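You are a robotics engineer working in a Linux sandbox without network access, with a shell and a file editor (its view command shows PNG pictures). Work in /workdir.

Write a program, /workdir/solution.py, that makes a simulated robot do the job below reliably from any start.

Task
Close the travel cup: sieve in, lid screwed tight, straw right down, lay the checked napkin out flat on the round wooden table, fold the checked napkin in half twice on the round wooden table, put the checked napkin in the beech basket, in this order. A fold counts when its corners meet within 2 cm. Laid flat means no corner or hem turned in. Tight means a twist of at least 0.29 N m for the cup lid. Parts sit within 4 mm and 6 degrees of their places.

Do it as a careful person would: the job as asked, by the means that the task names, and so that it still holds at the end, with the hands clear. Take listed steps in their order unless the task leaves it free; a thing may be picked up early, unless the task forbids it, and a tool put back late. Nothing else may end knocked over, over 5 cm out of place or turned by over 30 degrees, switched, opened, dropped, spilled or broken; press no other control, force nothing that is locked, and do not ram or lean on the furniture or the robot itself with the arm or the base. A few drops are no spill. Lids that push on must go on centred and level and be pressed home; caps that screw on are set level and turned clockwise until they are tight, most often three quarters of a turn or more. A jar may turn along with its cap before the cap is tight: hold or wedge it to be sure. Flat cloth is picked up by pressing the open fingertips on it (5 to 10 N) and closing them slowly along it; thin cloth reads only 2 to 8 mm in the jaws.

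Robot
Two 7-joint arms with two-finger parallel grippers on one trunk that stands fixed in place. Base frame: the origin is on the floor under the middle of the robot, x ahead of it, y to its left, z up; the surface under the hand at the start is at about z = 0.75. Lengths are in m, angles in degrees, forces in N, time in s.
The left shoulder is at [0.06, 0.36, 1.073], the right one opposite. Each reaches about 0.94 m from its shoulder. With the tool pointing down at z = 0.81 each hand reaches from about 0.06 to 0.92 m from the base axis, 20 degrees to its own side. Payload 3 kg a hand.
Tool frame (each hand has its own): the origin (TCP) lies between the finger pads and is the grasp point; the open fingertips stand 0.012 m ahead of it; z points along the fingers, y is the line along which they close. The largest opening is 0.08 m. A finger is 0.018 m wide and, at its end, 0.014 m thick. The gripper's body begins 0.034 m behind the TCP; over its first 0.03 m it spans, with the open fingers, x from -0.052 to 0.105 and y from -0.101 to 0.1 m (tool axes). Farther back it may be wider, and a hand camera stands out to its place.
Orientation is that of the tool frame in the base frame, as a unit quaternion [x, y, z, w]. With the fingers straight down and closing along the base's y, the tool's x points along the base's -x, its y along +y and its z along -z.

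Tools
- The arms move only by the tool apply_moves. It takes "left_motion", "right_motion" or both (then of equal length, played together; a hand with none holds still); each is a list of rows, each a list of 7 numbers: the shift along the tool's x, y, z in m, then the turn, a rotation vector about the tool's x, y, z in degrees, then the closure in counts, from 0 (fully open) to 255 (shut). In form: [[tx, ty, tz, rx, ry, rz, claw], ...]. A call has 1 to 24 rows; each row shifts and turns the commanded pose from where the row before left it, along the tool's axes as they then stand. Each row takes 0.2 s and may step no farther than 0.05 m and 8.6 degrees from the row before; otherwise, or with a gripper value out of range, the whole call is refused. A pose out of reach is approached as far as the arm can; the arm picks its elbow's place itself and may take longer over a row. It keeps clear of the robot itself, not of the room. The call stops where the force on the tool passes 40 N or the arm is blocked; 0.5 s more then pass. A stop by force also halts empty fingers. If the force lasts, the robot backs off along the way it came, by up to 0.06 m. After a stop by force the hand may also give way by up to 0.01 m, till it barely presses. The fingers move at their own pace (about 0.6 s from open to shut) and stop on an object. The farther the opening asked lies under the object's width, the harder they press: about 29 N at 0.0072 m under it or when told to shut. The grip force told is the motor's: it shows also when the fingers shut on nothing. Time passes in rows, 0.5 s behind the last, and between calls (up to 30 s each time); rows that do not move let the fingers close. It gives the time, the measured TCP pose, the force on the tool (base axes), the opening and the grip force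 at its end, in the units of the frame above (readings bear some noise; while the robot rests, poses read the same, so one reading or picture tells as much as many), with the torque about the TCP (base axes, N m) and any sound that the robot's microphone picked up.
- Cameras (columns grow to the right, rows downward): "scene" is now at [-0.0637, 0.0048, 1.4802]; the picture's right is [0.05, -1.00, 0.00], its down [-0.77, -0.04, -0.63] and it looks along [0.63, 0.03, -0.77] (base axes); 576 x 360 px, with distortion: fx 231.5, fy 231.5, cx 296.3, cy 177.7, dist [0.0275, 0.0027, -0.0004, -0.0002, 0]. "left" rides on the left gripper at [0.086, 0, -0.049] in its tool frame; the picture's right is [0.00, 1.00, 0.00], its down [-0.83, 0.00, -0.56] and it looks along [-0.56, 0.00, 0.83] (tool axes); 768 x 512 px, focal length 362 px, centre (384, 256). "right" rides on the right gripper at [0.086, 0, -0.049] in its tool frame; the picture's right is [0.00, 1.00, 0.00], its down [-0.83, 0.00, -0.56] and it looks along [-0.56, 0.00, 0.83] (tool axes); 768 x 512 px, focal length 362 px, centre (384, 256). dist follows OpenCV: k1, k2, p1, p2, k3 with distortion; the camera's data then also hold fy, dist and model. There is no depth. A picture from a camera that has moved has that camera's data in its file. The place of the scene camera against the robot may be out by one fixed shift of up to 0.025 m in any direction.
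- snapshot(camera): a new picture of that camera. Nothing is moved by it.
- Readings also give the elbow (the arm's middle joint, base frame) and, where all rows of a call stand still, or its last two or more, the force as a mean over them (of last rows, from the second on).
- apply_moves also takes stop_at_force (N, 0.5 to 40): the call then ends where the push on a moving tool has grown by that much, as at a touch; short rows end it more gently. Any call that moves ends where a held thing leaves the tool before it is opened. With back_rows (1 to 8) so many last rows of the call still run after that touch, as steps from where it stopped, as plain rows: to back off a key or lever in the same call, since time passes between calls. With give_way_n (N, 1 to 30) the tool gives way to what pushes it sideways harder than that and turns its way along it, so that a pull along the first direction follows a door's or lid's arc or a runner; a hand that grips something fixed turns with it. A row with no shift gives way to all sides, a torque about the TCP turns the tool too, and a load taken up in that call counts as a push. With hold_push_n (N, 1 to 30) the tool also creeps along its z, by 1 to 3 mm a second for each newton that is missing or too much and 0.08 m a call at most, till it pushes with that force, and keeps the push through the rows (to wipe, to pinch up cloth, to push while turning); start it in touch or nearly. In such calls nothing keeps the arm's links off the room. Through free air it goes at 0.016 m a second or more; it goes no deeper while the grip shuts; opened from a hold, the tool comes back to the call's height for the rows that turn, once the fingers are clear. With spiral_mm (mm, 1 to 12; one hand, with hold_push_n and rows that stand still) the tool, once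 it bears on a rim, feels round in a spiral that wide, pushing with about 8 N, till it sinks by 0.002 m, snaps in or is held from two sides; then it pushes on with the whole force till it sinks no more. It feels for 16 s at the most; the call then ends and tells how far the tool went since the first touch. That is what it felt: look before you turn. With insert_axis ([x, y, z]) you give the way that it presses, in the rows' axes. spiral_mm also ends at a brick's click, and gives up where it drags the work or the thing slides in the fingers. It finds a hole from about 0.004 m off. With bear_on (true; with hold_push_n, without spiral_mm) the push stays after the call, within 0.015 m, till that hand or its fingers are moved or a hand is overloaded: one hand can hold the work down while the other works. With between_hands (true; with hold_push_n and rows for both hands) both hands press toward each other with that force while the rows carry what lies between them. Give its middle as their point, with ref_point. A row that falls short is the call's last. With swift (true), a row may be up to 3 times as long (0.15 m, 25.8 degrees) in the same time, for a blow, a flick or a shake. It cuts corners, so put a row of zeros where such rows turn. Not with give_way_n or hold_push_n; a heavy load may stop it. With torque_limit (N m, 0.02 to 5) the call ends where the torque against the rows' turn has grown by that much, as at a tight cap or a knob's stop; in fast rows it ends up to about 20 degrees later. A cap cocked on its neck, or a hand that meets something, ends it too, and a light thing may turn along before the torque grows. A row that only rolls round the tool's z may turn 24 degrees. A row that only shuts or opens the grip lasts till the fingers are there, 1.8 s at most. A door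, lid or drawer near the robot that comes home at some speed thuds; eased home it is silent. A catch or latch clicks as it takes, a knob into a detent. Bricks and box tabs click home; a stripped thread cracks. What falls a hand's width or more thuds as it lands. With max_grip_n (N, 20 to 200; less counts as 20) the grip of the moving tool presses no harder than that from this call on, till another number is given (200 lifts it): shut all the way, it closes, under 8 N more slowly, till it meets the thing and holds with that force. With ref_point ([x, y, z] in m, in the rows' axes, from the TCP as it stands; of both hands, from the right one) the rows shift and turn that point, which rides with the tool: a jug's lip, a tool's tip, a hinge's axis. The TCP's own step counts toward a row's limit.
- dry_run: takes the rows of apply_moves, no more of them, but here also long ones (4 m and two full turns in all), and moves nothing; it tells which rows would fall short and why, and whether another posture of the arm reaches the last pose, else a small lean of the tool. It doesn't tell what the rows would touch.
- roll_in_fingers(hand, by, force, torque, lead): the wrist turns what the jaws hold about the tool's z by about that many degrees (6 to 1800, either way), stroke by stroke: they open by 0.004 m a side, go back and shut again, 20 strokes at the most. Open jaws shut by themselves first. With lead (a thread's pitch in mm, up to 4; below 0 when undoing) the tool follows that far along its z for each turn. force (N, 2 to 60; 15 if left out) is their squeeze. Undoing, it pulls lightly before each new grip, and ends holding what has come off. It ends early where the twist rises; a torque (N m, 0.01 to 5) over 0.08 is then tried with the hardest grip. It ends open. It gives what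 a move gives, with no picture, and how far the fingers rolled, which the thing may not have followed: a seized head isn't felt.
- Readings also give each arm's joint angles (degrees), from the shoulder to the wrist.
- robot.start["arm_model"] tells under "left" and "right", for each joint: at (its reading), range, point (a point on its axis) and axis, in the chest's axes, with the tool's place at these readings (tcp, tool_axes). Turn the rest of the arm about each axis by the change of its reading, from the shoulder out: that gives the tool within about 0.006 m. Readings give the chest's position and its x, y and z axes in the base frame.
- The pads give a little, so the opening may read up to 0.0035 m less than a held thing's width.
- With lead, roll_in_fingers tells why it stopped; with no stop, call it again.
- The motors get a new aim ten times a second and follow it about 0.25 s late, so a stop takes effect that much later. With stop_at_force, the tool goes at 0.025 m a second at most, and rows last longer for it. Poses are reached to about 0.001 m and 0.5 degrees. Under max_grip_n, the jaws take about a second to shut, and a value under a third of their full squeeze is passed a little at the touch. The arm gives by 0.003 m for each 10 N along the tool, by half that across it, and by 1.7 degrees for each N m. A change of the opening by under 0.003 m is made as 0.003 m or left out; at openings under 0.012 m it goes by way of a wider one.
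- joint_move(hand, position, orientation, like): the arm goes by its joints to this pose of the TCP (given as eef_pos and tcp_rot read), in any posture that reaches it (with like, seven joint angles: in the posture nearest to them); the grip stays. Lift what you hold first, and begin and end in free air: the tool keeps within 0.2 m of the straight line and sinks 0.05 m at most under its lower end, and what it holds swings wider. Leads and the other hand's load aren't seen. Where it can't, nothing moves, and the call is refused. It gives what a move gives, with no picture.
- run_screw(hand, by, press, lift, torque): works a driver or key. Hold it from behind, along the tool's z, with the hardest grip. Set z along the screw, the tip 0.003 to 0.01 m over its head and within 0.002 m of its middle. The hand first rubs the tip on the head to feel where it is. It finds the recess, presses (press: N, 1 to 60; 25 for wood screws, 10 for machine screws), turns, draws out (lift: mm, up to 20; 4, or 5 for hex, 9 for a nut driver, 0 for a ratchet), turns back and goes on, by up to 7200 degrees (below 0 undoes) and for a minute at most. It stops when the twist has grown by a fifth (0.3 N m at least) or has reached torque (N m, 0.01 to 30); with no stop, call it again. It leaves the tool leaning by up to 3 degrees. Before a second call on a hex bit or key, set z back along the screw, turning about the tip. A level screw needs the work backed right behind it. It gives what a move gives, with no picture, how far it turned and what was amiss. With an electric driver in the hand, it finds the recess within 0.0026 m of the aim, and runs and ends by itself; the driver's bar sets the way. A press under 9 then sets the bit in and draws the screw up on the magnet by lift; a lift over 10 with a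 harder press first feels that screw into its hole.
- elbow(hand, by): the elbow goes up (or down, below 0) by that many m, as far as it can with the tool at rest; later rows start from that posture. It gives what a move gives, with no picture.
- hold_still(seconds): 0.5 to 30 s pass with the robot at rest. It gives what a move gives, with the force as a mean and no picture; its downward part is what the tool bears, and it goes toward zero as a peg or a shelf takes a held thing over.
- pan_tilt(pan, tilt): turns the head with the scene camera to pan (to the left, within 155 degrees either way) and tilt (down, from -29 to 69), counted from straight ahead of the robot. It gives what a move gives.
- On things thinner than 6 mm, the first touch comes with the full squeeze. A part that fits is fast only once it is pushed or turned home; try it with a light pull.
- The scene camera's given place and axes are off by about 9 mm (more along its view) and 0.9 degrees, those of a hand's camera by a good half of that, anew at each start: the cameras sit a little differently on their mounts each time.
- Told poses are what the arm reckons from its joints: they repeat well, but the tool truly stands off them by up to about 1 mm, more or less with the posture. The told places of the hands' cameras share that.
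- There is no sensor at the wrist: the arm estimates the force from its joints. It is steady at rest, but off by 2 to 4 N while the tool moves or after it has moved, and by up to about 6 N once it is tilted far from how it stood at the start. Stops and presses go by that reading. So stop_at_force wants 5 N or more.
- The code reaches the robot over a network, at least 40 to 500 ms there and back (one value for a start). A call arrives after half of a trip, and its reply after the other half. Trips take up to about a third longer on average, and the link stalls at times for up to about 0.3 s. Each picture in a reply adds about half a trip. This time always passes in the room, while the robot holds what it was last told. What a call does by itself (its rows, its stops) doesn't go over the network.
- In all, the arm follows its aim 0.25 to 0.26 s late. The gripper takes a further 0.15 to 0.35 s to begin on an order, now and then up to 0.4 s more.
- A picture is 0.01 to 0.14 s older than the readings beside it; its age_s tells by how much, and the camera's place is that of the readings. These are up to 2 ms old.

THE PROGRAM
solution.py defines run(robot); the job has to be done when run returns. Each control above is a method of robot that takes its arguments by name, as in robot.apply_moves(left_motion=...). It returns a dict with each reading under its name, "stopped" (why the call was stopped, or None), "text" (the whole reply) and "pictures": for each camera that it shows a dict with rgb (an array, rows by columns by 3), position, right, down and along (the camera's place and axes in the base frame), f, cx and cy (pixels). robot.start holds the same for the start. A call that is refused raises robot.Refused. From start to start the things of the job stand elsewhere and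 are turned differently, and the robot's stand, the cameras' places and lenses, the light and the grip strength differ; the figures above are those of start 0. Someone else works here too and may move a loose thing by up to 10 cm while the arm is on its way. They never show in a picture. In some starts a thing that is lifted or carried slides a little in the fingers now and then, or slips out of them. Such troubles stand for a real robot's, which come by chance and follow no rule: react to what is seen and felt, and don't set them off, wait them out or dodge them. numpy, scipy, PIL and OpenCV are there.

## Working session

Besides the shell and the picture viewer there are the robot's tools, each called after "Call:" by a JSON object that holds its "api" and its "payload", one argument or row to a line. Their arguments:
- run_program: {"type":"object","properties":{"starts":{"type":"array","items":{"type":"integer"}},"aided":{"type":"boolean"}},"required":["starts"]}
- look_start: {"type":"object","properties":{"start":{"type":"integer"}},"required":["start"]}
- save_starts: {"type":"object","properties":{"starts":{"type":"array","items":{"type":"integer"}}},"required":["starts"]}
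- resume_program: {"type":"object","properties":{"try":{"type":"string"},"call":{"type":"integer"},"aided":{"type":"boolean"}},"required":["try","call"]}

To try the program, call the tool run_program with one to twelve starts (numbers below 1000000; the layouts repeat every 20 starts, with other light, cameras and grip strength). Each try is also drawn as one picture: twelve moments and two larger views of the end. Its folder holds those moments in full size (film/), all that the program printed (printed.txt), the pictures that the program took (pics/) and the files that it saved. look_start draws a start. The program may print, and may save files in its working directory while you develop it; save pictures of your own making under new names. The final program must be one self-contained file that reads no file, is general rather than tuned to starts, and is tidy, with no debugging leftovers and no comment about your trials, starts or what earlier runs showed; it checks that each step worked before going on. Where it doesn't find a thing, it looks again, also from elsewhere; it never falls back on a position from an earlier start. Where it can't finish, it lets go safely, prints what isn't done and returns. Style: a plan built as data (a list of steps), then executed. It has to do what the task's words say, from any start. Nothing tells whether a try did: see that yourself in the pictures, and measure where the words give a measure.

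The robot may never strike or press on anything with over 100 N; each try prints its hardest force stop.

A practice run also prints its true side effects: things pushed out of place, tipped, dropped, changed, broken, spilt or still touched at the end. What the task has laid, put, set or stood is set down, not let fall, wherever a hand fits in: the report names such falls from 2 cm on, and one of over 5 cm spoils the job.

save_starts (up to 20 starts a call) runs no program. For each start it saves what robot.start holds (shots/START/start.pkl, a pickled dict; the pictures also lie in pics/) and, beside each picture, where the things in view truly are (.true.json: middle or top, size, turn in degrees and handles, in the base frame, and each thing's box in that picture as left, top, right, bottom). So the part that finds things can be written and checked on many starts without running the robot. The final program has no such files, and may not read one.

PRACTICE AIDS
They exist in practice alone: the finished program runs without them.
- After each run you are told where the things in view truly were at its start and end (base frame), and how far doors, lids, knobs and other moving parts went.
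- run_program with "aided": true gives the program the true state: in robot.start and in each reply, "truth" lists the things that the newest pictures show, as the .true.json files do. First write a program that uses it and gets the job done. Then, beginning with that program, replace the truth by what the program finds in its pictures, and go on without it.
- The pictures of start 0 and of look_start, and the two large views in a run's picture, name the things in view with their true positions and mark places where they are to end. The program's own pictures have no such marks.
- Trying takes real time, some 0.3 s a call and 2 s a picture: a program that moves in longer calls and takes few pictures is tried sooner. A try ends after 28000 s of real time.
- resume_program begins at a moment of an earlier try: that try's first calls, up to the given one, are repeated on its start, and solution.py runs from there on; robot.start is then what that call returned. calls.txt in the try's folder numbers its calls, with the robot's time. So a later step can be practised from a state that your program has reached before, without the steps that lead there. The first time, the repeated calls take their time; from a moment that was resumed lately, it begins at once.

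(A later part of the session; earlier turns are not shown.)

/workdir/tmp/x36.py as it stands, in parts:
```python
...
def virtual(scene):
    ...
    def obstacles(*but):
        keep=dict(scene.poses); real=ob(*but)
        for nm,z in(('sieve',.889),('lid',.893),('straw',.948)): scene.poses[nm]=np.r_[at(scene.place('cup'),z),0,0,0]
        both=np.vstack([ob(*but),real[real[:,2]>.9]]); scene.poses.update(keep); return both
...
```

Call:
{"api": "run_program", "payload": {
  "starts": [0,1,2,3,4,5,6,8,9,10,14,15],
  "aided": true
}}

```text
start 0: the program ran to its end; ended at 0 s after 1 calls; force stops 0; side effects: none; picture: runs/036_start0/film.png
truly, at the start (base frame, m): travel cup middle [0.611, -0.141, 0.814], turned -90.0 degrees; pip sieve middle [0.708, -0.143, 0.773], turned -90.0 degrees; drinking straw middle [0.711, -0.056, 0.849], turned -90.0 degrees; cup lid middle [0.611, -0.054, 0.774], turned -90.0 degrees; checked napkin middle [0.548, -0.379, 0.767], its own corners [[0.65, -0.32, 0.752], [0.642, -0.41, 0.751], [0.563, -0.534, 0.751], [0.457, -0.339, 0.752]], 32% lying open; round wooden table top [0.833, -0.381, 0.75], turned -90.0 degrees; beech basket inside top [0.651, -0.656, 0.755], turned -90.0 degrees; cup tray middle [0.656, -0.101, 0.772], turned -90.0 degrees
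truly, at the end (base frame, m): travel cup middle [0.611, -0.141, 0.814], turned -90.0 degrees; pip sieve middle [0.708, -0.143, 0.773], turned -90.0 degrees; drinking straw middle [0.711, -0.056, 0.849], turned -90.0 degrees; cup lid middle [0.611, -0.054, 0.774], turned -90.0 degrees; checked napkin middle [0.548, -0.379, 0.767], its own corners [[0.65, -0.32, 0.752], [0.642, -0.41, 0.751], [0.563, -0.534, 0.751], [0.457, -0.339, 0.752]], 32% lying open; round wooden table top [0.833, -0.381, 0.75], turned -90.0 degrees; beech basket inside top [0.651, -0.656, 0.755], turned -90.0 degrees; cup tray middle [0.656, -0.101, 0.772], turned -90.0 degrees

start 1: the program ran to its end; ended at 0 s after 1 calls; force stops 0; side effects: none; picture: runs/036_start1/film.png
truly, at the start (base frame, m): travel cup middle [0.661, -0.041, 0.814], turned -90.0 degrees; pip sieve middle [0.758, -0.043, 0.773], turned -90.0 degrees; drinking straw middle [0.761, 0.044, 0.849], turned -90.0 degrees; cup lid middle [0.661, 0.046, 0.774], turned -90.0 degrees; checked napkin middle [0.598, -0.279, 0.767], its own corners [[0.7, -0.22, 0.752], [0.692, -0.31, 0.751], [0.613, -0.434, 0.751], [0.507, -0.239, 0.752]], 32% lying open; round wooden table top [0.883, -0.281, 0.75], turned -90.0 degrees; beech basket inside top [0.701, -0.556, 0.755], turned -90.0 degrees; cup tray middle [0.706, -0.001, 0.772], turned -90.0 degrees
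truly, at the end (base frame, m): travel cup middle [0.661, -0.041, 0.814], turned -90.0 degrees; pip sieve middle [0.758, -0.043, 0.773], turned -90.0 degrees; drinking straw middle [0.761, 0.044, 0.849], turned -90.0 degrees; cup lid middle [0.661, 0.046, 0.774], turned -90.0 degrees; checked napkin middle [0.598, -0.279, 0.767], its own corners [[0.7, -0.22, 0.752], [0.692, -0.31, 0.751], [0.613, -0.434, 0.751], [0.507, -0.239, 0.752]], 32% lying open; round wooden table top [0.883, -0.281, 0.75], turned -90.0 degrees; beech basket inside top [0.701, -0.556, 0.755], turned -90.0 degrees; cup tray middle [0.706, -0.001, 0.772], turned -90.0 degrees

start 2: the program ran to its end; ended at 0 s after 1 calls; force stops 0; side effects: none; picture: runs/036_start2/film.png
truly, at the start (base frame, m): travel cup middle [0.611, -0.141, 0.814], turned -90.0 degrees; pip sieve middle [0.708, -0.143, 0.773], turned -90.0 degrees; drinking straw middle [0.711, -0.056, 0.849], turned -90.0 degrees; cup lid middle [0.611, -0.054, 0.774], turned -90.0 degrees; checked napkin middle [0.548, -0.379, 0.767], its own corners [[0.65, -0.32, 0.752], [0.642, -0.41, 0.751], [0.563, -0.534, 0.751], [0.457, -0.339, 0.752]], 32% lying open; round wooden table top [0.833, -0.381, 0.75], turned -90.0 degrees; beech basket inside top [0.651, -0.656, 0.755], turned -90.0 degrees; cup tray middle [0.656, -0.101, 0.772], turned -90.0 degrees
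truly, at the end (base frame, m): travel cup middle [0.611, -0.141, 0.814], turned -90.0 degrees; pip sieve middle [0.708, -0.143, 0.773], turned -90.0 degrees; drinking straw middle [0.711, -0.056, 0.849], turned -90.0 degrees; cup lid middle [0.611, -0.054, 0.774], turned -90.0 degrees; checked napkin middle [0.548, -0.379, 0.767], its own corners [[0.65, -0.32, 0.752], [0.642, -0.41, 0.751], [0.563, -0.534, 0.751], [0.457, -0.339, 0.752]], 32% lying open; round wooden table top [0.833, -0.381, 0.75], turned -90.0 degrees; beech basket inside top [0.651, -0.656, 0.755], turned -90.0 degrees; cup tray middle [0.656, -0.101, 0.772], turned -90.0 degrees

start 3: the program ran to its end; ended at 1 s after 1 calls; force stops 0; side effects: none; picture: runs/036_start3/film.png
truly, at the start (base frame, m): travel cup middle [0.611, -0.141, 0.814], turned -90.0 degrees; pip sieve middle [0.708, -0.143, 0.773], turned -90.0 degrees; drinking straw middle [0.711, -0.056, 0.849], turned -90.0 degrees; cup lid middle [0.611, -0.054, 0.774], turned -90.0 degrees; checked napkin middle [0.548, -0.379, 0.767], its own corners [[0.65, -0.32, 0.752], [0.642, -0.41, 0.751], [0.563, -0.534, 0.751], [0.457, -0.339, 0.752]], 32% lying open; round wooden table top [0.833, -0.381, 0.75], turned -90.0 degrees; beech basket inside top [0.651, -0.656, 0.755], turned -90.0 degrees; cup tray middle [0.656, -0.101, 0.772], turned -90.0 degrees
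truly, at the end (base frame, m): travel cup middle [0.611, -0.141, 0.814], turned -90.0 degrees; pip sieve middle [0.708, -0.143, 0.773], turned -90.0 degrees; drinking straw middle [0.711, -0.056, 0.849], turned -90.0 degrees; cup lid middle [0.611, -0.054, 0.774], turned -90.0 degrees; checked napkin middle [0.548, -0.379, 0.767], its own corners [[0.65, -0.32, 0.752], [0.642, -0.41, 0.751], [0.563, -0.534, 0.751], [0.457, -0.339, 0.752]], 32% lying open; round wooden table top [0.833, -0.381, 0.75], turned -90.0 degrees; beech basket inside top [0.651, -0.656, 0.755], turned -90.0 degrees; cup tray middle [0.656, -0.101, 0.772], turned -90.0 degrees

start 4: the program ran to its end; ended at 1 s after 1 calls; force stops 0; side effects: none; picture: runs/036_start4/film.png
truly, at the start (base frame, m): travel cup middle [0.611, -0.091, 0.814], turned -90.0 degrees; pip sieve middle [0.708, -0.093, 0.773], turned -90.0 degrees; drinking straw middle [0.711, -0.006, 0.849], turned -90.0 degrees; cup lid middle [0.611, -0.004, 0.774], turned -90.0 degrees; checked napkin middle [0.548, -0.329, 0.767], its own corners [[0.65, -0.27, 0.752], [0.642, -0.36, 0.751], [0.563, -0.484, 0.751], [0.457, -0.289, 0.752]], 32% lying open; round wooden table top [0.833, -0.331, 0.75], turned -90.0 degrees; beech basket inside top [0.651, -0.606, 0.755], turned -90.0 degrees
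truly, at the end (base frame, m): travel cup middle [0.611, -0.091, 0.814], turned -90.0 degrees; pip sieve middle [0.708, -0.093, 0.773], turned -90.0 degrees; drinking straw middle [0.711, -0.006, 0.849], turned -90.0 degrees; cup lid middle [0.611, -0.004, 0.774], turned -90.0 degrees; checked napkin middle [0.548, -0.329, 0.767], its own corners [[0.65, -0.27, 0.752], [0.642, -0.36, 0.751], [0.563, -0.484, 0.751], [0.457, -0.289, 0.752]], 32% lying open; round wooden table top [0.833, -0.331, 0.75], turned -90.0 degrees; beech basket inside top [0.651, -0.606, 0.755], turned -90.0 degrees

start 5: the program ran to its end; ended at 0 s after 1 calls; force stops 0; side effects: none; picture: runs/036_start5/film.png
truly, at the start (base frame, m): travel cup middle [0.661, -0.191, 0.814], turned -90.0 degrees; pip sieve middle [0.758, -0.193, 0.773], turned -90.0 degrees; drinking straw middle [0.761, -0.106, 0.849], turned -90.0 degrees; cup lid middle [0.661, -0.104, 0.774], turned -90.0 degrees; checked napkin middle [0.598, -0.429, 0.767], its own corners [[0.7, -0.37, 0.752], [0.692, -0.46, 0.751], [0.613, -0.584, 0.751], [0.507, -0.389, 0.752]], 32% lying open; round wooden table top [0.883, -0.431, 0.75], turned -90.0 degrees; beech basket inside top [0.701, -0.706, 0.755], turned -90.0 degrees
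truly, at the end (base frame, m): travel cup middle [0.661, -0.191, 0.814], turned -90.0 degrees; pip sieve middle [0.758, -0.193, 0.773], turned -90.0 degrees; drinking straw middle [0.761, -0.106, 0.849], turned -90.0 degrees; cup lid middle [0.661, -0.104, 0.774], turned -90.0 degrees; checked napkin middle [0.598, -0.429, 0.767], its own corners [[0.7, -0.37, 0.752], [0.692, -0.46, 0.751], [0.613, -0.584, 0.751], [0.507, -0.389, 0.752]], 32% lying open; round wooden table top [0.883, -0.431, 0.75], turned -90.0 degrees; beech basket inside top [0.701, -0.706, 0.755], turned -90.0 degrees

start 6: the program ran to its end; ended at 0 s after 1 calls; force stops 0; side effects: none; picture: runs/036_start6/film.png
truly, at the start (base frame, m): travel cup middle [0.611, -0.141, 0.814], turned -90.0 degrees; pip sieve middle [0.708, -0.143, 0.773], turned -90.0 degrees; drinking straw middle [0.711, -0.056, 0.849], turned -90.0 degrees; cup lid middle [0.611, -0.054, 0.774], turned -90.0 degrees; checked napkin middle [0.548, -0.379, 0.767], its own corners [[0.65, -0.32, 0.752], [0.642, -0.41, 0.751], [0.563, -0.534, 0.751], [0.457, -0.339, 0.752]], 32% lying open; round wooden table top [0.833, -0.381, 0.75], turned -90.0 degrees; beech basket inside top [0.651, -0.656, 0.755], turned -90.0 degrees; cup tray middle [0.656, -0.101, 0.772], turned -90.0 degrees
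truly, at the end (base frame, m): travel cup middle [0.611, -0.141, 0.814], turned -90.0 degrees; pip sieve middle [0.708, -0.143, 0.773], turned -90.0 degrees; drinking straw middle [0.711, -0.056, 0.849], turned -90.0 degrees; cup lid middle [0.611, -0.054, 0.774], turned -90.0 degrees; checked napkin middle [0.548, -0.379, 0.767], its own corners [[0.65, -0.32, 0.752], [0.642, -0.41, 0.751], [0.563, -0.534, 0.751], [0.457, -0.339, 0.752]], 32% lying open; round wooden table top [0.833, -0.381, 0.75], turned -90.0 degrees; beech basket inside top [0.651, -0.656, 0.755], turned -90.0 degrees; cup tray middle [0.656, -0.101, 0.772], turned -90.0 degrees

start 8: the program ran to its end; ended at 1 s after 1 calls; force stops 0; side effects: none; picture: runs/036_start8/film.png
truly, at the start (base frame, m): travel cup middle [0.611, -0.141, 0.814], turned -90.0 degrees; pip sieve middle [0.708, -0.143, 0.773], turned -90.0 degrees; drinking straw middle [0.711, -0.056, 0.849], turned -90.0 degrees; cup lid middle [0.611, -0.054, 0.774], turned -90.0 degrees; checked napkin middle [0.548, -0.379, 0.767], its own corners [[0.65, -0.32, 0.752], [0.642, -0.41, 0.751], [0.563, -0.534, 0.751], [0.457, -0.339, 0.752]], 32% lying open; round wooden table top [0.833, -0.381, 0.75], turned -90.0 degrees; beech basket inside top [0.651, -0.656, 0.755], turned -90.0 degrees; cup tray middle [0.656, -0.101, 0.772], turned -90.0 degrees
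truly, at the end (base frame, m): travel cup middle [0.611, -0.141, 0.814], turned -90.0 degrees; pip sieve middle [0.708, -0.143, 0.773], turned -90.0 degrees; drinking straw middle [0.711, -0.056, 0.849], turned -90.0 degrees; cup lid middle [0.611, -0.054, 0.774], turned -90.0 degrees; checked napkin middle [0.548, -0.379, 0.767], its own corners [[0.65, -0.32, 0.752], [0.642, -0.41, 0.751], [0.563, -0.534, 0.751], [0.457, -0.339, 0.752]], 32% lying open; round wooden table top [0.833, -0.381, 0.75], turned -90.0 degrees; beech basket inside top [0.651, -0.656, 0.755], turned -90.0 degrees; cup tray middle [0.656, -0.101, 0.772], turned -90.0 degrees

start 9: the program ran to its end; ended at 0 s after 1 calls; force stops 0; side effects: none; picture: runs/036_start9/film.png
truly, at the start (base frame, m): travel cup middle [0.661, -0.091, 0.814], turned -90.0 degrees; pip sieve middle [0.758, -0.093, 0.773], turned -90.0 degrees; drinking straw middle [0.761, -0.006, 0.849], turned -90.0 degrees; cup lid middle [0.661, -0.004, 0.774], turned -90.0 degrees; checked napkin middle [0.598, -0.329, 0.767], its own corners [[0.7, -0.27, 0.752], [0.692, -0.36, 0.751], [0.613, -0.484, 0.751], [0.507, -0.289, 0.752]], 32% lying open; round wooden table top [0.883, -0.331, 0.75], turned -90.0 degrees; beech basket inside top [0.701, -0.606, 0.755], turned -90.0 degrees
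truly, at the end (base frame, m): travel cup middle [0.661, -0.091, 0.814], turned -90.0 degrees; pip sieve middle [0.758, -0.093, 0.773], turned -90.0 degrees; drinking straw middle [0.761, -0.006, 0.849], turned -90.0 degrees; cup lid middle [0.661, -0.004, 0.774], turned -90.0 degrees; checked napkin middle [0.598, -0.329, 0.767], its own corners [[0.7, -0.27, 0.752], [0.692, -0.36, 0.751], [0.613, -0.484, 0.751], [0.507, -0.289, 0.752]], 32% lying open; round wooden table top [0.883, -0.331, 0.75], turned -90.0 degrees; beech basket inside top [0.701, -0.606, 0.755], turned -90.0 degrees; blue striped towel middle [0.455, 0.349, 0.619], its own corners [[0.345, 0.4, 0.601], [0.378, 0.284, 0.601], [0.54, 0.35, 0.638], [0.568, 0.406, 0.603]], 25% lying open

start 10: the program ran to its end; ended at 0 s after 1 calls; force stops 0; side effects: none; picture: runs/036_start10/film.png
truly, at the start (base frame, m): travel cup middle [0.511, -0.041, 0.814], turned -90.0 degrees; pip sieve middle [0.608, -0.043, 0.773], turned -90.0 degrees; drinking straw middle [0.611, 0.044, 0.849], turned -90.0 degrees; cup lid middle [0.511, 0.046, 0.774], turned -90.0 degrees; checked napkin middle [0.448, -0.279, 0.767], its own corners [[0.55, -0.22, 0.752], [0.542, -0.31, 0.751], [0.463, -0.434, 0.751], [0.357, -0.239, 0.752]], 32% lying open; round wooden table top [0.733, -0.281, 0.75], turned -90.0 degrees; beech basket inside top [0.551, -0.556, 0.755], turned -90.0 degrees; cup tray middle [0.556, -0.001, 0.772], turned -90.0 degrees
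truly, at the end (base frame, m): travel cup middle [0.511, -0.041, 0.814], turned -90.0 degrees; pip sieve middle [0.608, -0.043, 0.773], turned -90.0 degrees; drinking straw middle [0.611, 0.044, 0.849], turned -90.0 degrees; cup lid middle [0.511, 0.046, 0.774], turned -90.0 degrees; checked napkin middle [0.448, -0.279, 0.767], its own corners [[0.55, -0.22, 0.752], [0.542, -0.31, 0.751], [0.463, -0.434, 0.751], [0.357, -0.239, 0.752]], 32% lying open; round wooden table top [0.733, -0.281, 0.75], turned -90.0 degrees; beech basket inside top [0.551, -0.556, 0.755], turned -90.0 degrees; cup tray middle [0.556, -0.001, 0.772], turned -90.0 degrees

start 14: the program ran to its end; ended at 1 s after 1 calls; force stops 0; side effects: none; picture: runs/036_start14/film.png
truly, at the start (base frame, m): travel cup middle [0.611, -0.141, 0.814], turned -90.0 degrees; pip sieve middle [0.708, -0.143, 0.773], turned -90.0 degrees; drinking straw middle [0.711, -0.056, 0.849], turned -90.0 degrees; cup lid middle [0.611, -0.054, 0.774], turned -90.0 degrees; checked napkin middle [0.548, -0.379, 0.767], its own corners [[0.65, -0.32, 0.752], [0.642, -0.41, 0.751], [0.563, -0.534, 0.751], [0.457, -0.339, 0.752]], 32% lying open; round wooden table top [0.833, -0.381, 0.75], turned -90.0 degrees; beech basket inside top [0.651, -0.656, 0.755], turned -90.0 degrees; cup tray middle [0.656, -0.101, 0.772], turned -90.0 degrees
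truly, at the end (base frame, m): travel cup middle [0.611, -0.141, 0.814], turned -90.0 degrees; pip sieve middle [0.708, -0.143, 0.773], turned -90.0 degrees; drinking straw middle [0.711, -0.056, 0.849], turned -90.0 degrees; cup lid middle [0.611, -0.054, 0.774], turned -90.0 degrees; checked napkin middle [0.548, -0.379, 0.767], its own corners [[0.65, -0.32, 0.752], [0.642, -0.41, 0.751], [0.563, -0.534, 0.751], [0.457, -0.339, 0.752]], 32% lying open; round wooden table top [0.833, -0.381, 0.75], turned -90.0 degrees; beech basket inside top [0.651, -0.656, 0.755], turned -90.0 degrees; cup tray middle [0.656, -0.101, 0.772], turned -90.0 degrees

start 15: the program ran to its end; ended at 0 s after 1 calls; force stops 0; side effects: none; picture: runs/036_start15/film.png
truly, at the start (base frame, m): travel cup middle [0.711, -0.141, 0.814], turned -90.0 degrees; pip sieve middle [0.808, -0.143, 0.773], turned -90.0 degrees; drinking straw middle [0.811, -0.056, 0.849], turned -90.0 degrees; cup lid middle [0.711, -0.054, 0.774], turned -90.0 degrees; checked napkin middle [0.648, -0.379, 0.767], its own corners [[0.75, -0.32, 0.752], [0.742, -0.41, 0.751], [0.663, -0.534, 0.751], [0.557, -0.339, 0.752]], 32% lying open; round wooden table top [0.933, -0.381, 0.75], turned -90.0 degrees; beech basket inside top [0.751, -0.656, 0.755], turned -90.0 degrees; cup tray middle [0.756, -0.101, 0.772], turned -90.0 degrees; blue striped towel middle [0.505, 0.299, 0.619], its own corners [[0.395, 0.35, 0.601], [0.428, 0.234, 0.601], [0.59, 0.3, 0.638], [0.619, 0.356, 0.603]], 25% lying open
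truly, at the end (base frame, m): travel cup middle [0.711, -0.141, 0.814], turned -90.0 degrees; pip sieve middle [0.808, -0.143, 0.773], turned -90.0 degrees; drinking straw middle [0.811, -0.056, 0.849], turned -90.0 degrees; cup lid middle [0.711, -0.054, 0.774], turned -90.0 degrees; checked napkin middle [0.648, -0.379, 0.767], its own corners [[0.75, -0.32, 0.752], [0.742, -0.41, 0.751], [0.663, -0.534, 0.751], [0.557, -0.339, 0.752]], 32% lying open; round wooden table top [0.933, -0.381, 0.75], turned -90.0 degrees; beech basket inside top [0.751, -0.656, 0.755], turned -90.0 degrees; cup tray middle [0.756, -0.101, 0.772], turned -90.0 degrees; blue striped towel middle [0.505, 0.299, 0.619], its own corners [[0.395, 0.35, 0.601], [0.428, 0.234, 0.601], [0.59, 0.3, 0.638], [0.619, 0.356, 0.603]], 25% lying open
```

```bash
cd /workdir; tail -12 runs/036_start0/log.txt | cut -c1-200; cat runs/036_start0/printed.txt | head; cat tools/build.sh
```

```text
  File "solution.py", line 1241, in cost
    gap = self.scene.free(placed(square, np.r_[choice[:2], 0, 0, 0, choice[2]])).min()
          ~~~~~~~~~~~~~~~^^^^^^^^^^^^^^^^^^^^^^^^^^^^^^^^^^^^^^^^^^^^^^^^^^^^^^^
  File "solution.py", line 808, in free
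    gaps = [TABLE_RADIUS - 0.012 + overhang - length((points - self.place("table"))[..., :2])]
                                                               ~~~~~~~~~~^^^^^^^^^
  File "solution.py", line 771, in place
    return self.poses[name][:3].copy()
           ~~~~~~~~~~^^^^^^
KeyError: 'table'

SAY CRASH KeyError('table')
#!/bin/bash
# build.sh [experiment file] : solution.py from src parts (+ practice wrapper and experiment)
cd /workdir
if [ -n "$1" ]; then cat src/[a-y]_*.py src/z_practice.py $1 > solution.py; else cat src/[a-y]_*.py > solution.py; fi
python3 -m py_compile solution.py && wc -l solution.py
```

```bash
cd /workdir; grep SAY runs/036_start0/log.txt; sed -i "s/^        keep=dict(scene.poses); real=ob(\*but)/        keep=dict(scene.poses); real=ob(*but)\n        if 'cup' not in keep: return real/" tmp/x36.py; tools/build.sh tmp/x36.py; python3 tools/smoke.py 2 2>&1 | grep -v NEAR | tail -3; grep SAY tmp/dry/log.txt | tr '\n' ' '; rm -rf runs/036_*/pics
```

```text
SAY 0
SAY CRASH KeyError('cup')
SAY CRASH KeyError('table')
1887 solution.py

robot time 157 cpu 14
SAY 2 SAY undone 0 t 3 SAY undone 0 t 157 
```

Call:
{"api": "run_program", "payload": {
  "starts": [0,1,2,3,4,5,6,8,9,10,14,15],
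  "aided": true
}}

```text
start 0: the program ran to its end; ended at 319 s after 156 calls; force stops 0; side effects: none; picture: runs/037_start0/film.png
truly, at the start (base frame, m): travel cup middle [0.611, -0.141, 0.814], turned -90.0 degrees; pip sieve middle [0.708, -0.143, 0.773], turned -90.0 degrees; drinking straw middle [0.711, -0.056, 0.849], turned -90.0 degrees; cup lid middle [0.611, -0.054, 0.774], turned -90.0 degrees; checked napkin middle [0.548, -0.379, 0.767], its own corners [[0.65, -0.32, 0.752], [0.642, -0.41, 0.751], [0.563, -0.534, 0.751], [0.457, -0.339, 0.752]], 32% lying open; round wooden table top [0.833, -0.381, 0.75], turned -90.0 degrees; beech basket inside top [0.651, -0.656, 0.755], turned -90.0 degrees; cup tray middle [0.656, -0.101, 0.772], turned -90.0 degrees
truly, at the end (base frame, m): travel cup middle [0.62, -0.14, 0.814], turned -88.0 degrees; pip sieve middle [0.708, -0.143, 0.773], turned -90.0 degrees; drinking straw middle [0.711, -0.056, 0.849], turned -90.0 degrees; cup lid middle [0.611, -0.054, 0.774], turned -90.0 degrees; checked napkin middle [0.662, -0.661, 0.758], its own corners [[0.72, -0.748, 0.758], [0.739, -0.735, 0.762], [0.717, -0.749, 0.76], [0.726, -0.744, 0.756]], 26% lying open; round wooden table top [0.833, -0.381, 0.75], turned -90.0 degrees; beech basket inside top [0.651, -0.656, 0.755], turned -90.0 degrees; beech basket middle [0.651, -0.656, 0.77], turned -90.0 degrees; cup tray middle [0.656, -0.101, 0.772], turned -90.0 degrees

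start 1: the program ran to its end; ended at 356 s after 163 calls; force stops 0; side effects: none; picture: runs/037_start1/film.png
truly, at the start (base frame, m): travel cup middle [0.661, -0.041, 0.814], turned -90.0 degrees; pip sieve middle [0.758, -0.043, 0.773], turned -90.0 degrees; drinking straw middle [0.761, 0.044, 0.849], turned -90.0 degrees; cup lid middle [0.661, 0.046, 0.774], turned -90.0 degrees; checked napkin middle [0.598, -0.279, 0.767], its own corners [[0.7, -0.22, 0.752], [0.692, -0.31, 0.751], [0.613, -0.434, 0.751], [0.507, -0.239, 0.752]], 32% lying open; round wooden table top [0.883, -0.281, 0.75], turned -90.0 degrees; beech basket inside top [0.701, -0.556, 0.755], turned -90.0 degrees; cup tray middle [0.706, -0.001, 0.772], turned -90.0 degrees
truly, at the end (base frame, m): travel cup middle [0.668, -0.037, 0.814], turned -81.0 degrees; drinking straw middle [0.761, 0.044, 0.849], turned -90.0 degrees; cup lid middle [0.661, 0.046, 0.774], turned -90.0 degrees; checked napkin middle [0.709, -0.568, 0.758], its own corners [[0.784, -0.643, 0.756], [0.78, -0.647, 0.764], [0.777, -0.647, 0.767], [0.754, -0.619, 0.755]], 26% lying open; round wooden table top [0.883, -0.281, 0.75], turned -90.0 degrees; beech basket inside top [0.701, -0.556, 0.755], turned -90.0 degrees; beech basket middle [0.701, -0.556, 0.77], turned -90.0 degrees; cup tray middle [0.706, -0.001, 0.772], turned -90.0 degrees

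start 2: the program ran to its end; ended at 322 s after 157 calls; force stops 1, the hardest at 40 N; side effects: none; picture: runs/037_start2/film.png
truly, at the start (base frame, m): travel cup middle [0.611, -0.141, 0.814], turned -90.0 degrees; pip sieve middle [0.708, -0.143, 0.773], turned -90.0 degrees; drinking straw middle [0.711, -0.056, 0.849], turned -90.0 degrees; cup lid middle [0.611, -0.054, 0.774], turned -90.0 degrees; checked napkin middle [0.548, -0.379, 0.767], its own corners [[0.65, -0.32, 0.752], [0.642, -0.41, 0.751], [0.563, -0.534, 0.751], [0.457, -0.339, 0.752]], 32% lying open; round wooden table top [0.833, -0.381, 0.75], turned -90.0 degrees; beech basket inside top [0.651, -0.656, 0.755], turned -90.0 degrees; cup tray middle [0.656, -0.101, 0.772], turned -90.0 degrees
truly, at the end (base frame, m): travel cup middle [0.614, -0.14, 0.814], turned -90.0 degrees; pip sieve middle [0.708, -0.143, 0.773], turned -90.0 degrees; drinking straw middle [0.711, -0.056, 0.849], turned -90.0 degrees; cup lid middle [0.611, -0.054, 0.774], turned -90.0 degrees; checked napkin middle [0.665, -0.654, 0.758], its own corners [[0.725, -0.745, 0.756], [0.717, -0.755, 0.764], [0.701, -0.745, 0.782], [0.708, -0.723, 0.755]], 27% lying open; round wooden table top [0.833, -0.381, 0.75], turned -90.0 degrees; beech basket inside top [0.651, -0.656, 0.755], turned -90.0 degrees; beech basket middle [0.651, -0.656, 0.77], turned -90.0 degrees; cup tray middle [0.656, -0.101, 0.772], turned -90.0 degrees

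start 3: the program ran to its end; ended at 398 s after 168 calls; force stops 0; side effects: none; picture: runs/037_start3/film.png
truly, at the start (base frame, m): travel cup middle [0.611, -0.141, 0.814], turned -90.0 degrees; pip sieve middle [0.708, -0.143, 0.773], turned -90.0 degrees; drinking straw middle [0.711, -0.056, 0.849], turned -90.0 degrees; cup lid middle [0.611, -0.054, 0.774], turned -90.0 degrees; checked napkin middle [0.548, -0.379, 0.767], its own corners [[0.65, -0.32, 0.752], [0.642, -0.41, 0.751], [0.563, -0.534, 0.751], [0.457, -0.339, 0.752]], 32% lying open; round wooden table top [0.833, -0.381, 0.75], turned -90.0 degrees; beech basket inside top [0.651, -0.656, 0.755], turned -90.0 degrees; cup tray middle [0.656, -0.101, 0.772], turned -90.0 degrees
truly, at the end (base frame, m): travel cup middle [0.611, -0.141, 0.814], turned -90.0 degrees; pip sieve middle [0.708, -0.143, 0.773], turned -90.0 degrees; drinking straw middle [0.711, -0.056, 0.849], turned -90.0 degrees; cup lid middle [0.611, -0.054, 0.774], turned -90.0 degrees; checked napkin middle [0.662, -0.658, 0.759], its own corners [[0.728, -0.736, 0.756], [0.704, -0.72, 0.76], [0.717, -0.751, 0.756], [0.723, -0.717, 0.756]], 26% lying open; round wooden table top [0.833, -0.381, 0.75], turned -90.0 degrees; beech basket inside top [0.651, -0.656, 0.755], turned -90.0 degrees; beech basket middle [0.651, -0.656, 0.77], turned -90.0 degrees; cup tray middle [0.656, -0.101, 0.772], turned -90.0 degrees

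start 4: the program ran to its end; ended at 356 s after 151 calls; force stops 1, the hardest at 41 N; side effects: none; picture: runs/037_start4/film.png
truly, at the start (base frame, m): travel cup middle [0.611, -0.091, 0.814], turned -90.0 degrees; pip sieve middle [0.708, -0.093, 0.773], turned -90.0 degrees; drinking straw middle [0.711, -0.006, 0.849], turned -90.0 degrees; cup lid middle [0.611, -0.004, 0.774], turned -90.0 degrees; checked napkin middle [0.548, -0.329, 0.767], its own corners [[0.65, -0.27, 0.752], [0.642, -0.36, 0.751], [0.563, -0.484, 0.751], [0.457, -0.289, 0.752]], 32% lying open; round wooden table top [0.833, -0.331, 0.75], turned -90.0 degrees; beech basket inside top [0.651, -0.606, 0.755], turned -90.0 degrees
truly, at the end (base frame, m): travel cup middle [0.611, -0.091, 0.814], turned -90.0 degrees; pip sieve middle [0.708, -0.093, 0.773], turned -90.0 degrees; cup lid middle [0.611, -0.004, 0.774], turned -90.0 degrees; checked napkin middle [0.556, -0.338, 0.753], its own corners [[0.634, -0.422, 0.751], [0.63, -0.425, 0.755], [0.567, -0.411, 0.776], [0.63, -0.415, 0.751]], 26% lying open; beech basket inside top [0.651, -0.606, 0.755], turned -90.0 degrees; beech basket middle [0.651, -0.606, 0.77], turned -90.0 degrees; cup tray middle [0.656, -0.051, 0.772], turned -90.0 degrees

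start 5: the program ran to its end; ended at 339 s after 165 calls; force stops 0; side effects: none; picture: runs/037_start5/film.png
truly, at the start (base frame, m): travel cup middle [0.661, -0.191, 0.814], turned -90.0 degrees; pip sieve middle [0.758, -0.193, 0.773], turned -90.0 degrees; drinking straw middle [0.761, -0.106, 0.849], turned -90.0 degrees; cup lid middle [0.661, -0.104, 0.774], turned -90.0 degrees; checked napkin middle [0.598, -0.429, 0.767], its own corners [[0.7, -0.37, 0.752], [0.692, -0.46, 0.751], [0.613, -0.584, 0.751], [0.507, -0.389, 0.752]], 32% lying open; round wooden table top [0.883, -0.431, 0.75], turned -90.0 degrees; beech basket inside top [0.701, -0.706, 0.755], turned -90.0 degrees
truly, at the end (base frame, m): travel cup middle [0.662, -0.191, 0.814], turned -88.0 degrees; pip sieve middle [0.758, -0.193, 0.773], turned -90.0 degrees; cup lid middle [0.661, -0.104, 0.774], turned -90.0 degrees; checked napkin middle [0.7, -0.721, 0.758], its own corners [[0.776, -0.769, 0.755], [0.756, -0.783, 0.767], [0.727, -0.787, 0.778], [0.753, -0.759, 0.755]], 26% lying open; round wooden table top [0.883, -0.431, 0.75], turned -90.0 degrees; beech basket inside top [0.701, -0.706, 0.755], turned -90.0 degrees; beech basket middle [0.701, -0.706, 0.77], turned -90.0 degrees; cup tray middle [0.706, -0.151, 0.772], turned -90.0 degrees

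start 6: the program ran to its end; ended at 339 s after 158 calls; force stops 0; side effects: none; picture: runs/037_start6/film.png
truly, at the start (base frame, m): travel cup middle [0.611, -0.141, 0.814], turned -90.0 degrees; pip sieve middle [0.708, -0.143, 0.773], turned -90.0 degrees; drinking straw middle [0.711, -0.056, 0.849], turned -90.0 degrees; cup lid middle [0.611, -0.054, 0.774], turned -90.0 degrees; checked napkin middle [0.548, -0.379, 0.767], its own corners [[0.65, -0.32, 0.752], [0.642, -0.41, 0.751], [0.563, -0.534, 0.751], [0.457, -0.339, 0.752]], 32% lying open; round wooden table top [0.833, -0.381, 0.75], turned -90.0 degrees; beech basket inside top [0.651, -0.656, 0.755], turned -90.0 degrees; cup tray middle [0.656, -0.101, 0.772], turned -90.0 degrees
truly, at the end (base frame, m): travel cup middle [0.611, -0.141, 0.814], turned -90.0 degrees; pip sieve middle [0.708, -0.143, 0.773], turned -90.0 degrees; drinking straw middle [0.711, -0.056, 0.849], turned -90.0 degrees; cup lid middle [0.611, -0.054, 0.774], turned -90.0 degrees; checked napkin middle [0.648, -0.665, 0.758], its own corners [[0.736, -0.736, 0.756], [0.682, -0.726, 0.787], [0.671, -0.734, 0.783], [0.716, -0.717, 0.755]], 27% lying open; round wooden table top [0.833, -0.381, 0.75], turned -90.0 degrees; beech basket inside top [0.651, -0.656, 0.755], turned -90.0 degrees; beech basket middle [0.651, -0.656, 0.77], turned -90.0 degrees; cup tray middle [0.656, -0.101, 0.772], turned -90.0 degrees

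start 8: the program ran to its end; ended at 387 s after 163 calls; force stops 1, the hardest at 40 N; side effects: none; picture: runs/037_start8/film.png
truly, at the start (base frame, m): travel cup middle [0.611, -0.141, 0.814], turned -90.0 degrees; pip sieve middle [0.708, -0.143, 0.773], turned -90.0 degrees; drinking straw middle [0.711, -0.056, 0.849], turned -90.0 degrees; cup lid middle [0.611, -0.054, 0.774], turned -90.0 degrees; checked napkin middle [0.548, -0.379, 0.767], its own corners [[0.65, -0.32, 0.752], [0.642, -0.41, 0.751], [0.563, -0.534, 0.751], [0.457, -0.339, 0.752]], 32% lying open; round wooden table top [0.833, -0.381, 0.75], turned -90.0 degrees; beech basket inside top [0.651, -0.656, 0.755], turned -90.0 degrees; cup tray middle [0.656, -0.101, 0.772], turned -90.0 degrees
truly, at the end (base frame, m): travel cup middle [0.611, -0.141, 0.814], turned -90.0 degrees; pip sieve middle [0.708, -0.143, 0.773], turned -90.0 degrees; drinking straw middle [0.711, -0.056, 0.849], turned -90.0 degrees; cup lid middle [0.611, -0.054, 0.774], turned -90.0 degrees; checked napkin middle [0.652, -0.663, 0.758], its own corners [[0.728, -0.732, 0.756], [0.732, -0.742, 0.756], [0.729, -0.742, 0.763], [0.708, -0.717, 0.755]], 26% lying open; round wooden table top [0.833, -0.381, 0.75], turned -90.0 degrees; beech basket inside top [0.651, -0.656, 0.755], turned -90.0 degrees; beech basket middle [0.651, -0.656, 0.77], turned -90.0 degrees; cup tray middle [0.656, -0.101, 0.772], turned -90.0 degrees

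start 9: the program ran to its end; ended at 389 s after 166 calls; force stops 0; side effects: none; picture: runs/037_start9/film.png
truly, at the start (base frame, m): travel cup middle [0.661, -0.091, 0.814], turned -90.0 degrees; pip sieve middle [0.758, -0.093, 0.773], turned -90.0 degrees; drinking straw middle [0.761, -0.006, 0.849], turned -90.0 degrees; cup lid middle [0.661, -0.004, 0.774], turned -90.0 degrees; checked napkin middle [0.598, -0.329, 0.767], its own corners [[0.7, -0.27, 0.752], [0.692, -0.36, 0.751], [0.613, -0.484, 0.751], [0.507, -0.289, 0.752]], 32% lying open; round wooden table top [0.883, -0.331, 0.75], turned -90.0 degrees; beech basket inside top [0.701, -0.606, 0.755], turned -90.0 degrees
truly, at the end (base frame, m): travel cup middle [0.661, -0.091, 0.814], turned -90.0 degrees; drinking straw middle [0.761, -0.006, 0.849], turned -90.0 degrees; cup lid middle [0.661, -0.004, 0.774], turned -90.0 degrees; checked napkin middle [0.696, -0.624, 0.758], its own corners [[0.794, -0.682, 0.756], [0.735, -0.69, 0.777], [0.718, -0.692, 0.778], [0.775, -0.673, 0.756]], 26% lying open; round wooden table top [0.883, -0.331, 0.75], turned -90.0 degrees; beech basket inside top [0.701, -0.606, 0.755], turned -90.0 degrees; beech basket middle [0.701, -0.606, 0.77], turned -90.0 degrees; cup tray middle [0.706, -0.051, 0.772], turned -90.0 degrees

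start 10: the program ran to its end; ended at 235 s after 108 calls; force stops 5, the hardest at 42 N; side effects: none; picture: runs/037_start10/film.png
truly, at the start (base frame, m): travel cup middle [0.511, -0.041, 0.814], turned -90.0 degrees; pip sieve middle [0.608, -0.043, 0.773], turned -90.0 degrees; drinking straw middle [0.611, 0.044, 0.849], turned -90.0 degrees; cup lid middle [0.511, 0.046, 0.774], turned -90.0 degrees; checked napkin middle [0.448, -0.279, 0.767], its own corners [[0.55, -0.22, 0.752], [0.542, -0.31, 0.751], [0.463, -0.434, 0.751], [0.357, -0.239, 0.752]], 32% lying open; round wooden table top [0.733, -0.281, 0.75], turned -90.0 degrees; beech basket inside top [0.551, -0.556, 0.755], turned -90.0 degrees; cup tray middle [0.556, -0.001, 0.772], turned -90.0 degrees
truly, at the end (base frame, m): travel cup middle [0.511, -0.041, 0.814], turned -90.0 degrees; pip sieve middle [0.608, -0.043, 0.773], turned -90.0 degrees; cup lid middle [0.511, 0.046, 0.774], turned -90.0 degrees; checked napkin middle [0.483, -0.27, 0.754], its own corners [[0.651, -0.347, 0.751], [0.328, -0.349, 0.751], [0.365, -0.344, 0.751], [0.644, -0.341, 0.751]], 47% lying open; round wooden table top [0.733, -0.281, 0.75], turned -90.0 degrees; beech basket middle [0.551, -0.556, 0.77], turned -90.0 degrees; cup tray middle [0.556, -0.001, 0.772], turned -90.0 degrees

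start 14: the program ran to its end; ended at 388 s after 158 calls; force stops 0; side effects: none; picture: runs/037_start14/film.png
truly, at the start (base frame, m): travel cup middle [0.611, -0.141, 0.814], turned -90.0 degrees; pip sieve middle [0.708, -0.143, 0.773], turned -90.0 degrees; drinking straw middle [0.711, -0.056, 0.849], turned -90.0 degrees; cup lid middle [0.611, -0.054, 0.774], turned -90.0 degrees; checked napkin middle [0.548, -0.379, 0.767], its own corners [[0.65, -0.32, 0.752], [0.642, -0.41, 0.751], [0.563, -0.534, 0.751], [0.457, -0.339, 0.752]], 32% lying open; round wooden table top [0.833, -0.381, 0.75], turned -90.0 degrees; beech basket inside top [0.651, -0.656, 0.755], turned -90.0 degrees; cup tray middle [0.656, -0.101, 0.772], turned -90.0 degrees
truly, at the end (base frame, m): travel cup middle [0.611, -0.141, 0.814], turned -90.0 degrees; pip sieve middle [0.708, -0.143, 0.773], turned -90.0 degrees; drinking straw middle [0.711, -0.056, 0.849], turned -90.0 degrees; cup lid middle [0.611, -0.054, 0.774], turned -90.0 degrees; checked napkin middle [0.644, -0.668, 0.758], its own corners [[0.723, -0.735, 0.756], [0.728, -0.738, 0.762], [0.731, -0.741, 0.762], [0.699, -0.721, 0.755]], 26% lying open; round wooden table top [0.833, -0.381, 0.75], turned -90.0 degrees; beech basket inside top [0.651, -0.656, 0.755], turned -90.0 degrees; beech basket middle [0.651, -0.656, 0.77], turned -90.0 degrees; cup tray middle [0.656, -0.101, 0.772], turned -90.0 degrees

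start 15: the program ran to its end; ended at 373 s after 161 calls; force stops 0; side effects: none; picture: runs/037_start15/film.png
truly, at the start (base frame, m): travel cup middle [0.711, -0.141, 0.814], turned -90.0 degrees; pip sieve middle [0.808, -0.143, 0.773], turned -90.0 degrees; drinking straw middle [0.811, -0.056, 0.849], turned -90.0 degrees; cup lid middle [0.711, -0.054, 0.774], turned -90.0 degrees; checked napkin middle [0.648, -0.379, 0.767], its own corners [[0.75, -0.32, 0.752], [0.742, -0.41, 0.751], [0.663, -0.534, 0.751], [0.557, -0.339, 0.752]], 32% lying open; round wooden table top [0.933, -0.381, 0.75], turned -90.0 degrees; beech basket inside top [0.751, -0.656, 0.755], turned -90.0 degrees; cup tray middle [0.756, -0.101, 0.772], turned -90.0 degrees; blue striped towel middle [0.505, 0.299, 0.619], its own corners [[0.395, 0.35, 0.601], [0.428, 0.234, 0.601], [0.59, 0.3, 0.638], [0.619, 0.356, 0.603]], 25% lying open
truly, at the end (base frame, m): travel cup middle [0.712, -0.141, 0.814], turned -89.0 degrees; drinking straw middle [0.811, -0.056, 0.849], turned -90.0 degrees; cup lid middle [0.711, -0.054, 0.774], turned -90.0 degrees; checked napkin middle [0.758, -0.663, 0.759], its own corners [[0.83, -0.736, 0.756], [0.796, -0.743, 0.758], [0.819, -0.749, 0.756], [0.813, -0.721, 0.755]], 26% lying open; round wooden table top [0.933, -0.381, 0.75], turned -90.0 degrees; beech basket inside top [0.751, -0.656, 0.755], turned -90.0 degrees; beech basket middle [0.751, -0.656, 0.77], turned -90.0 degrees; cup tray middle [0.756, -0.101, 0.772], turned -90.0 degrees
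```

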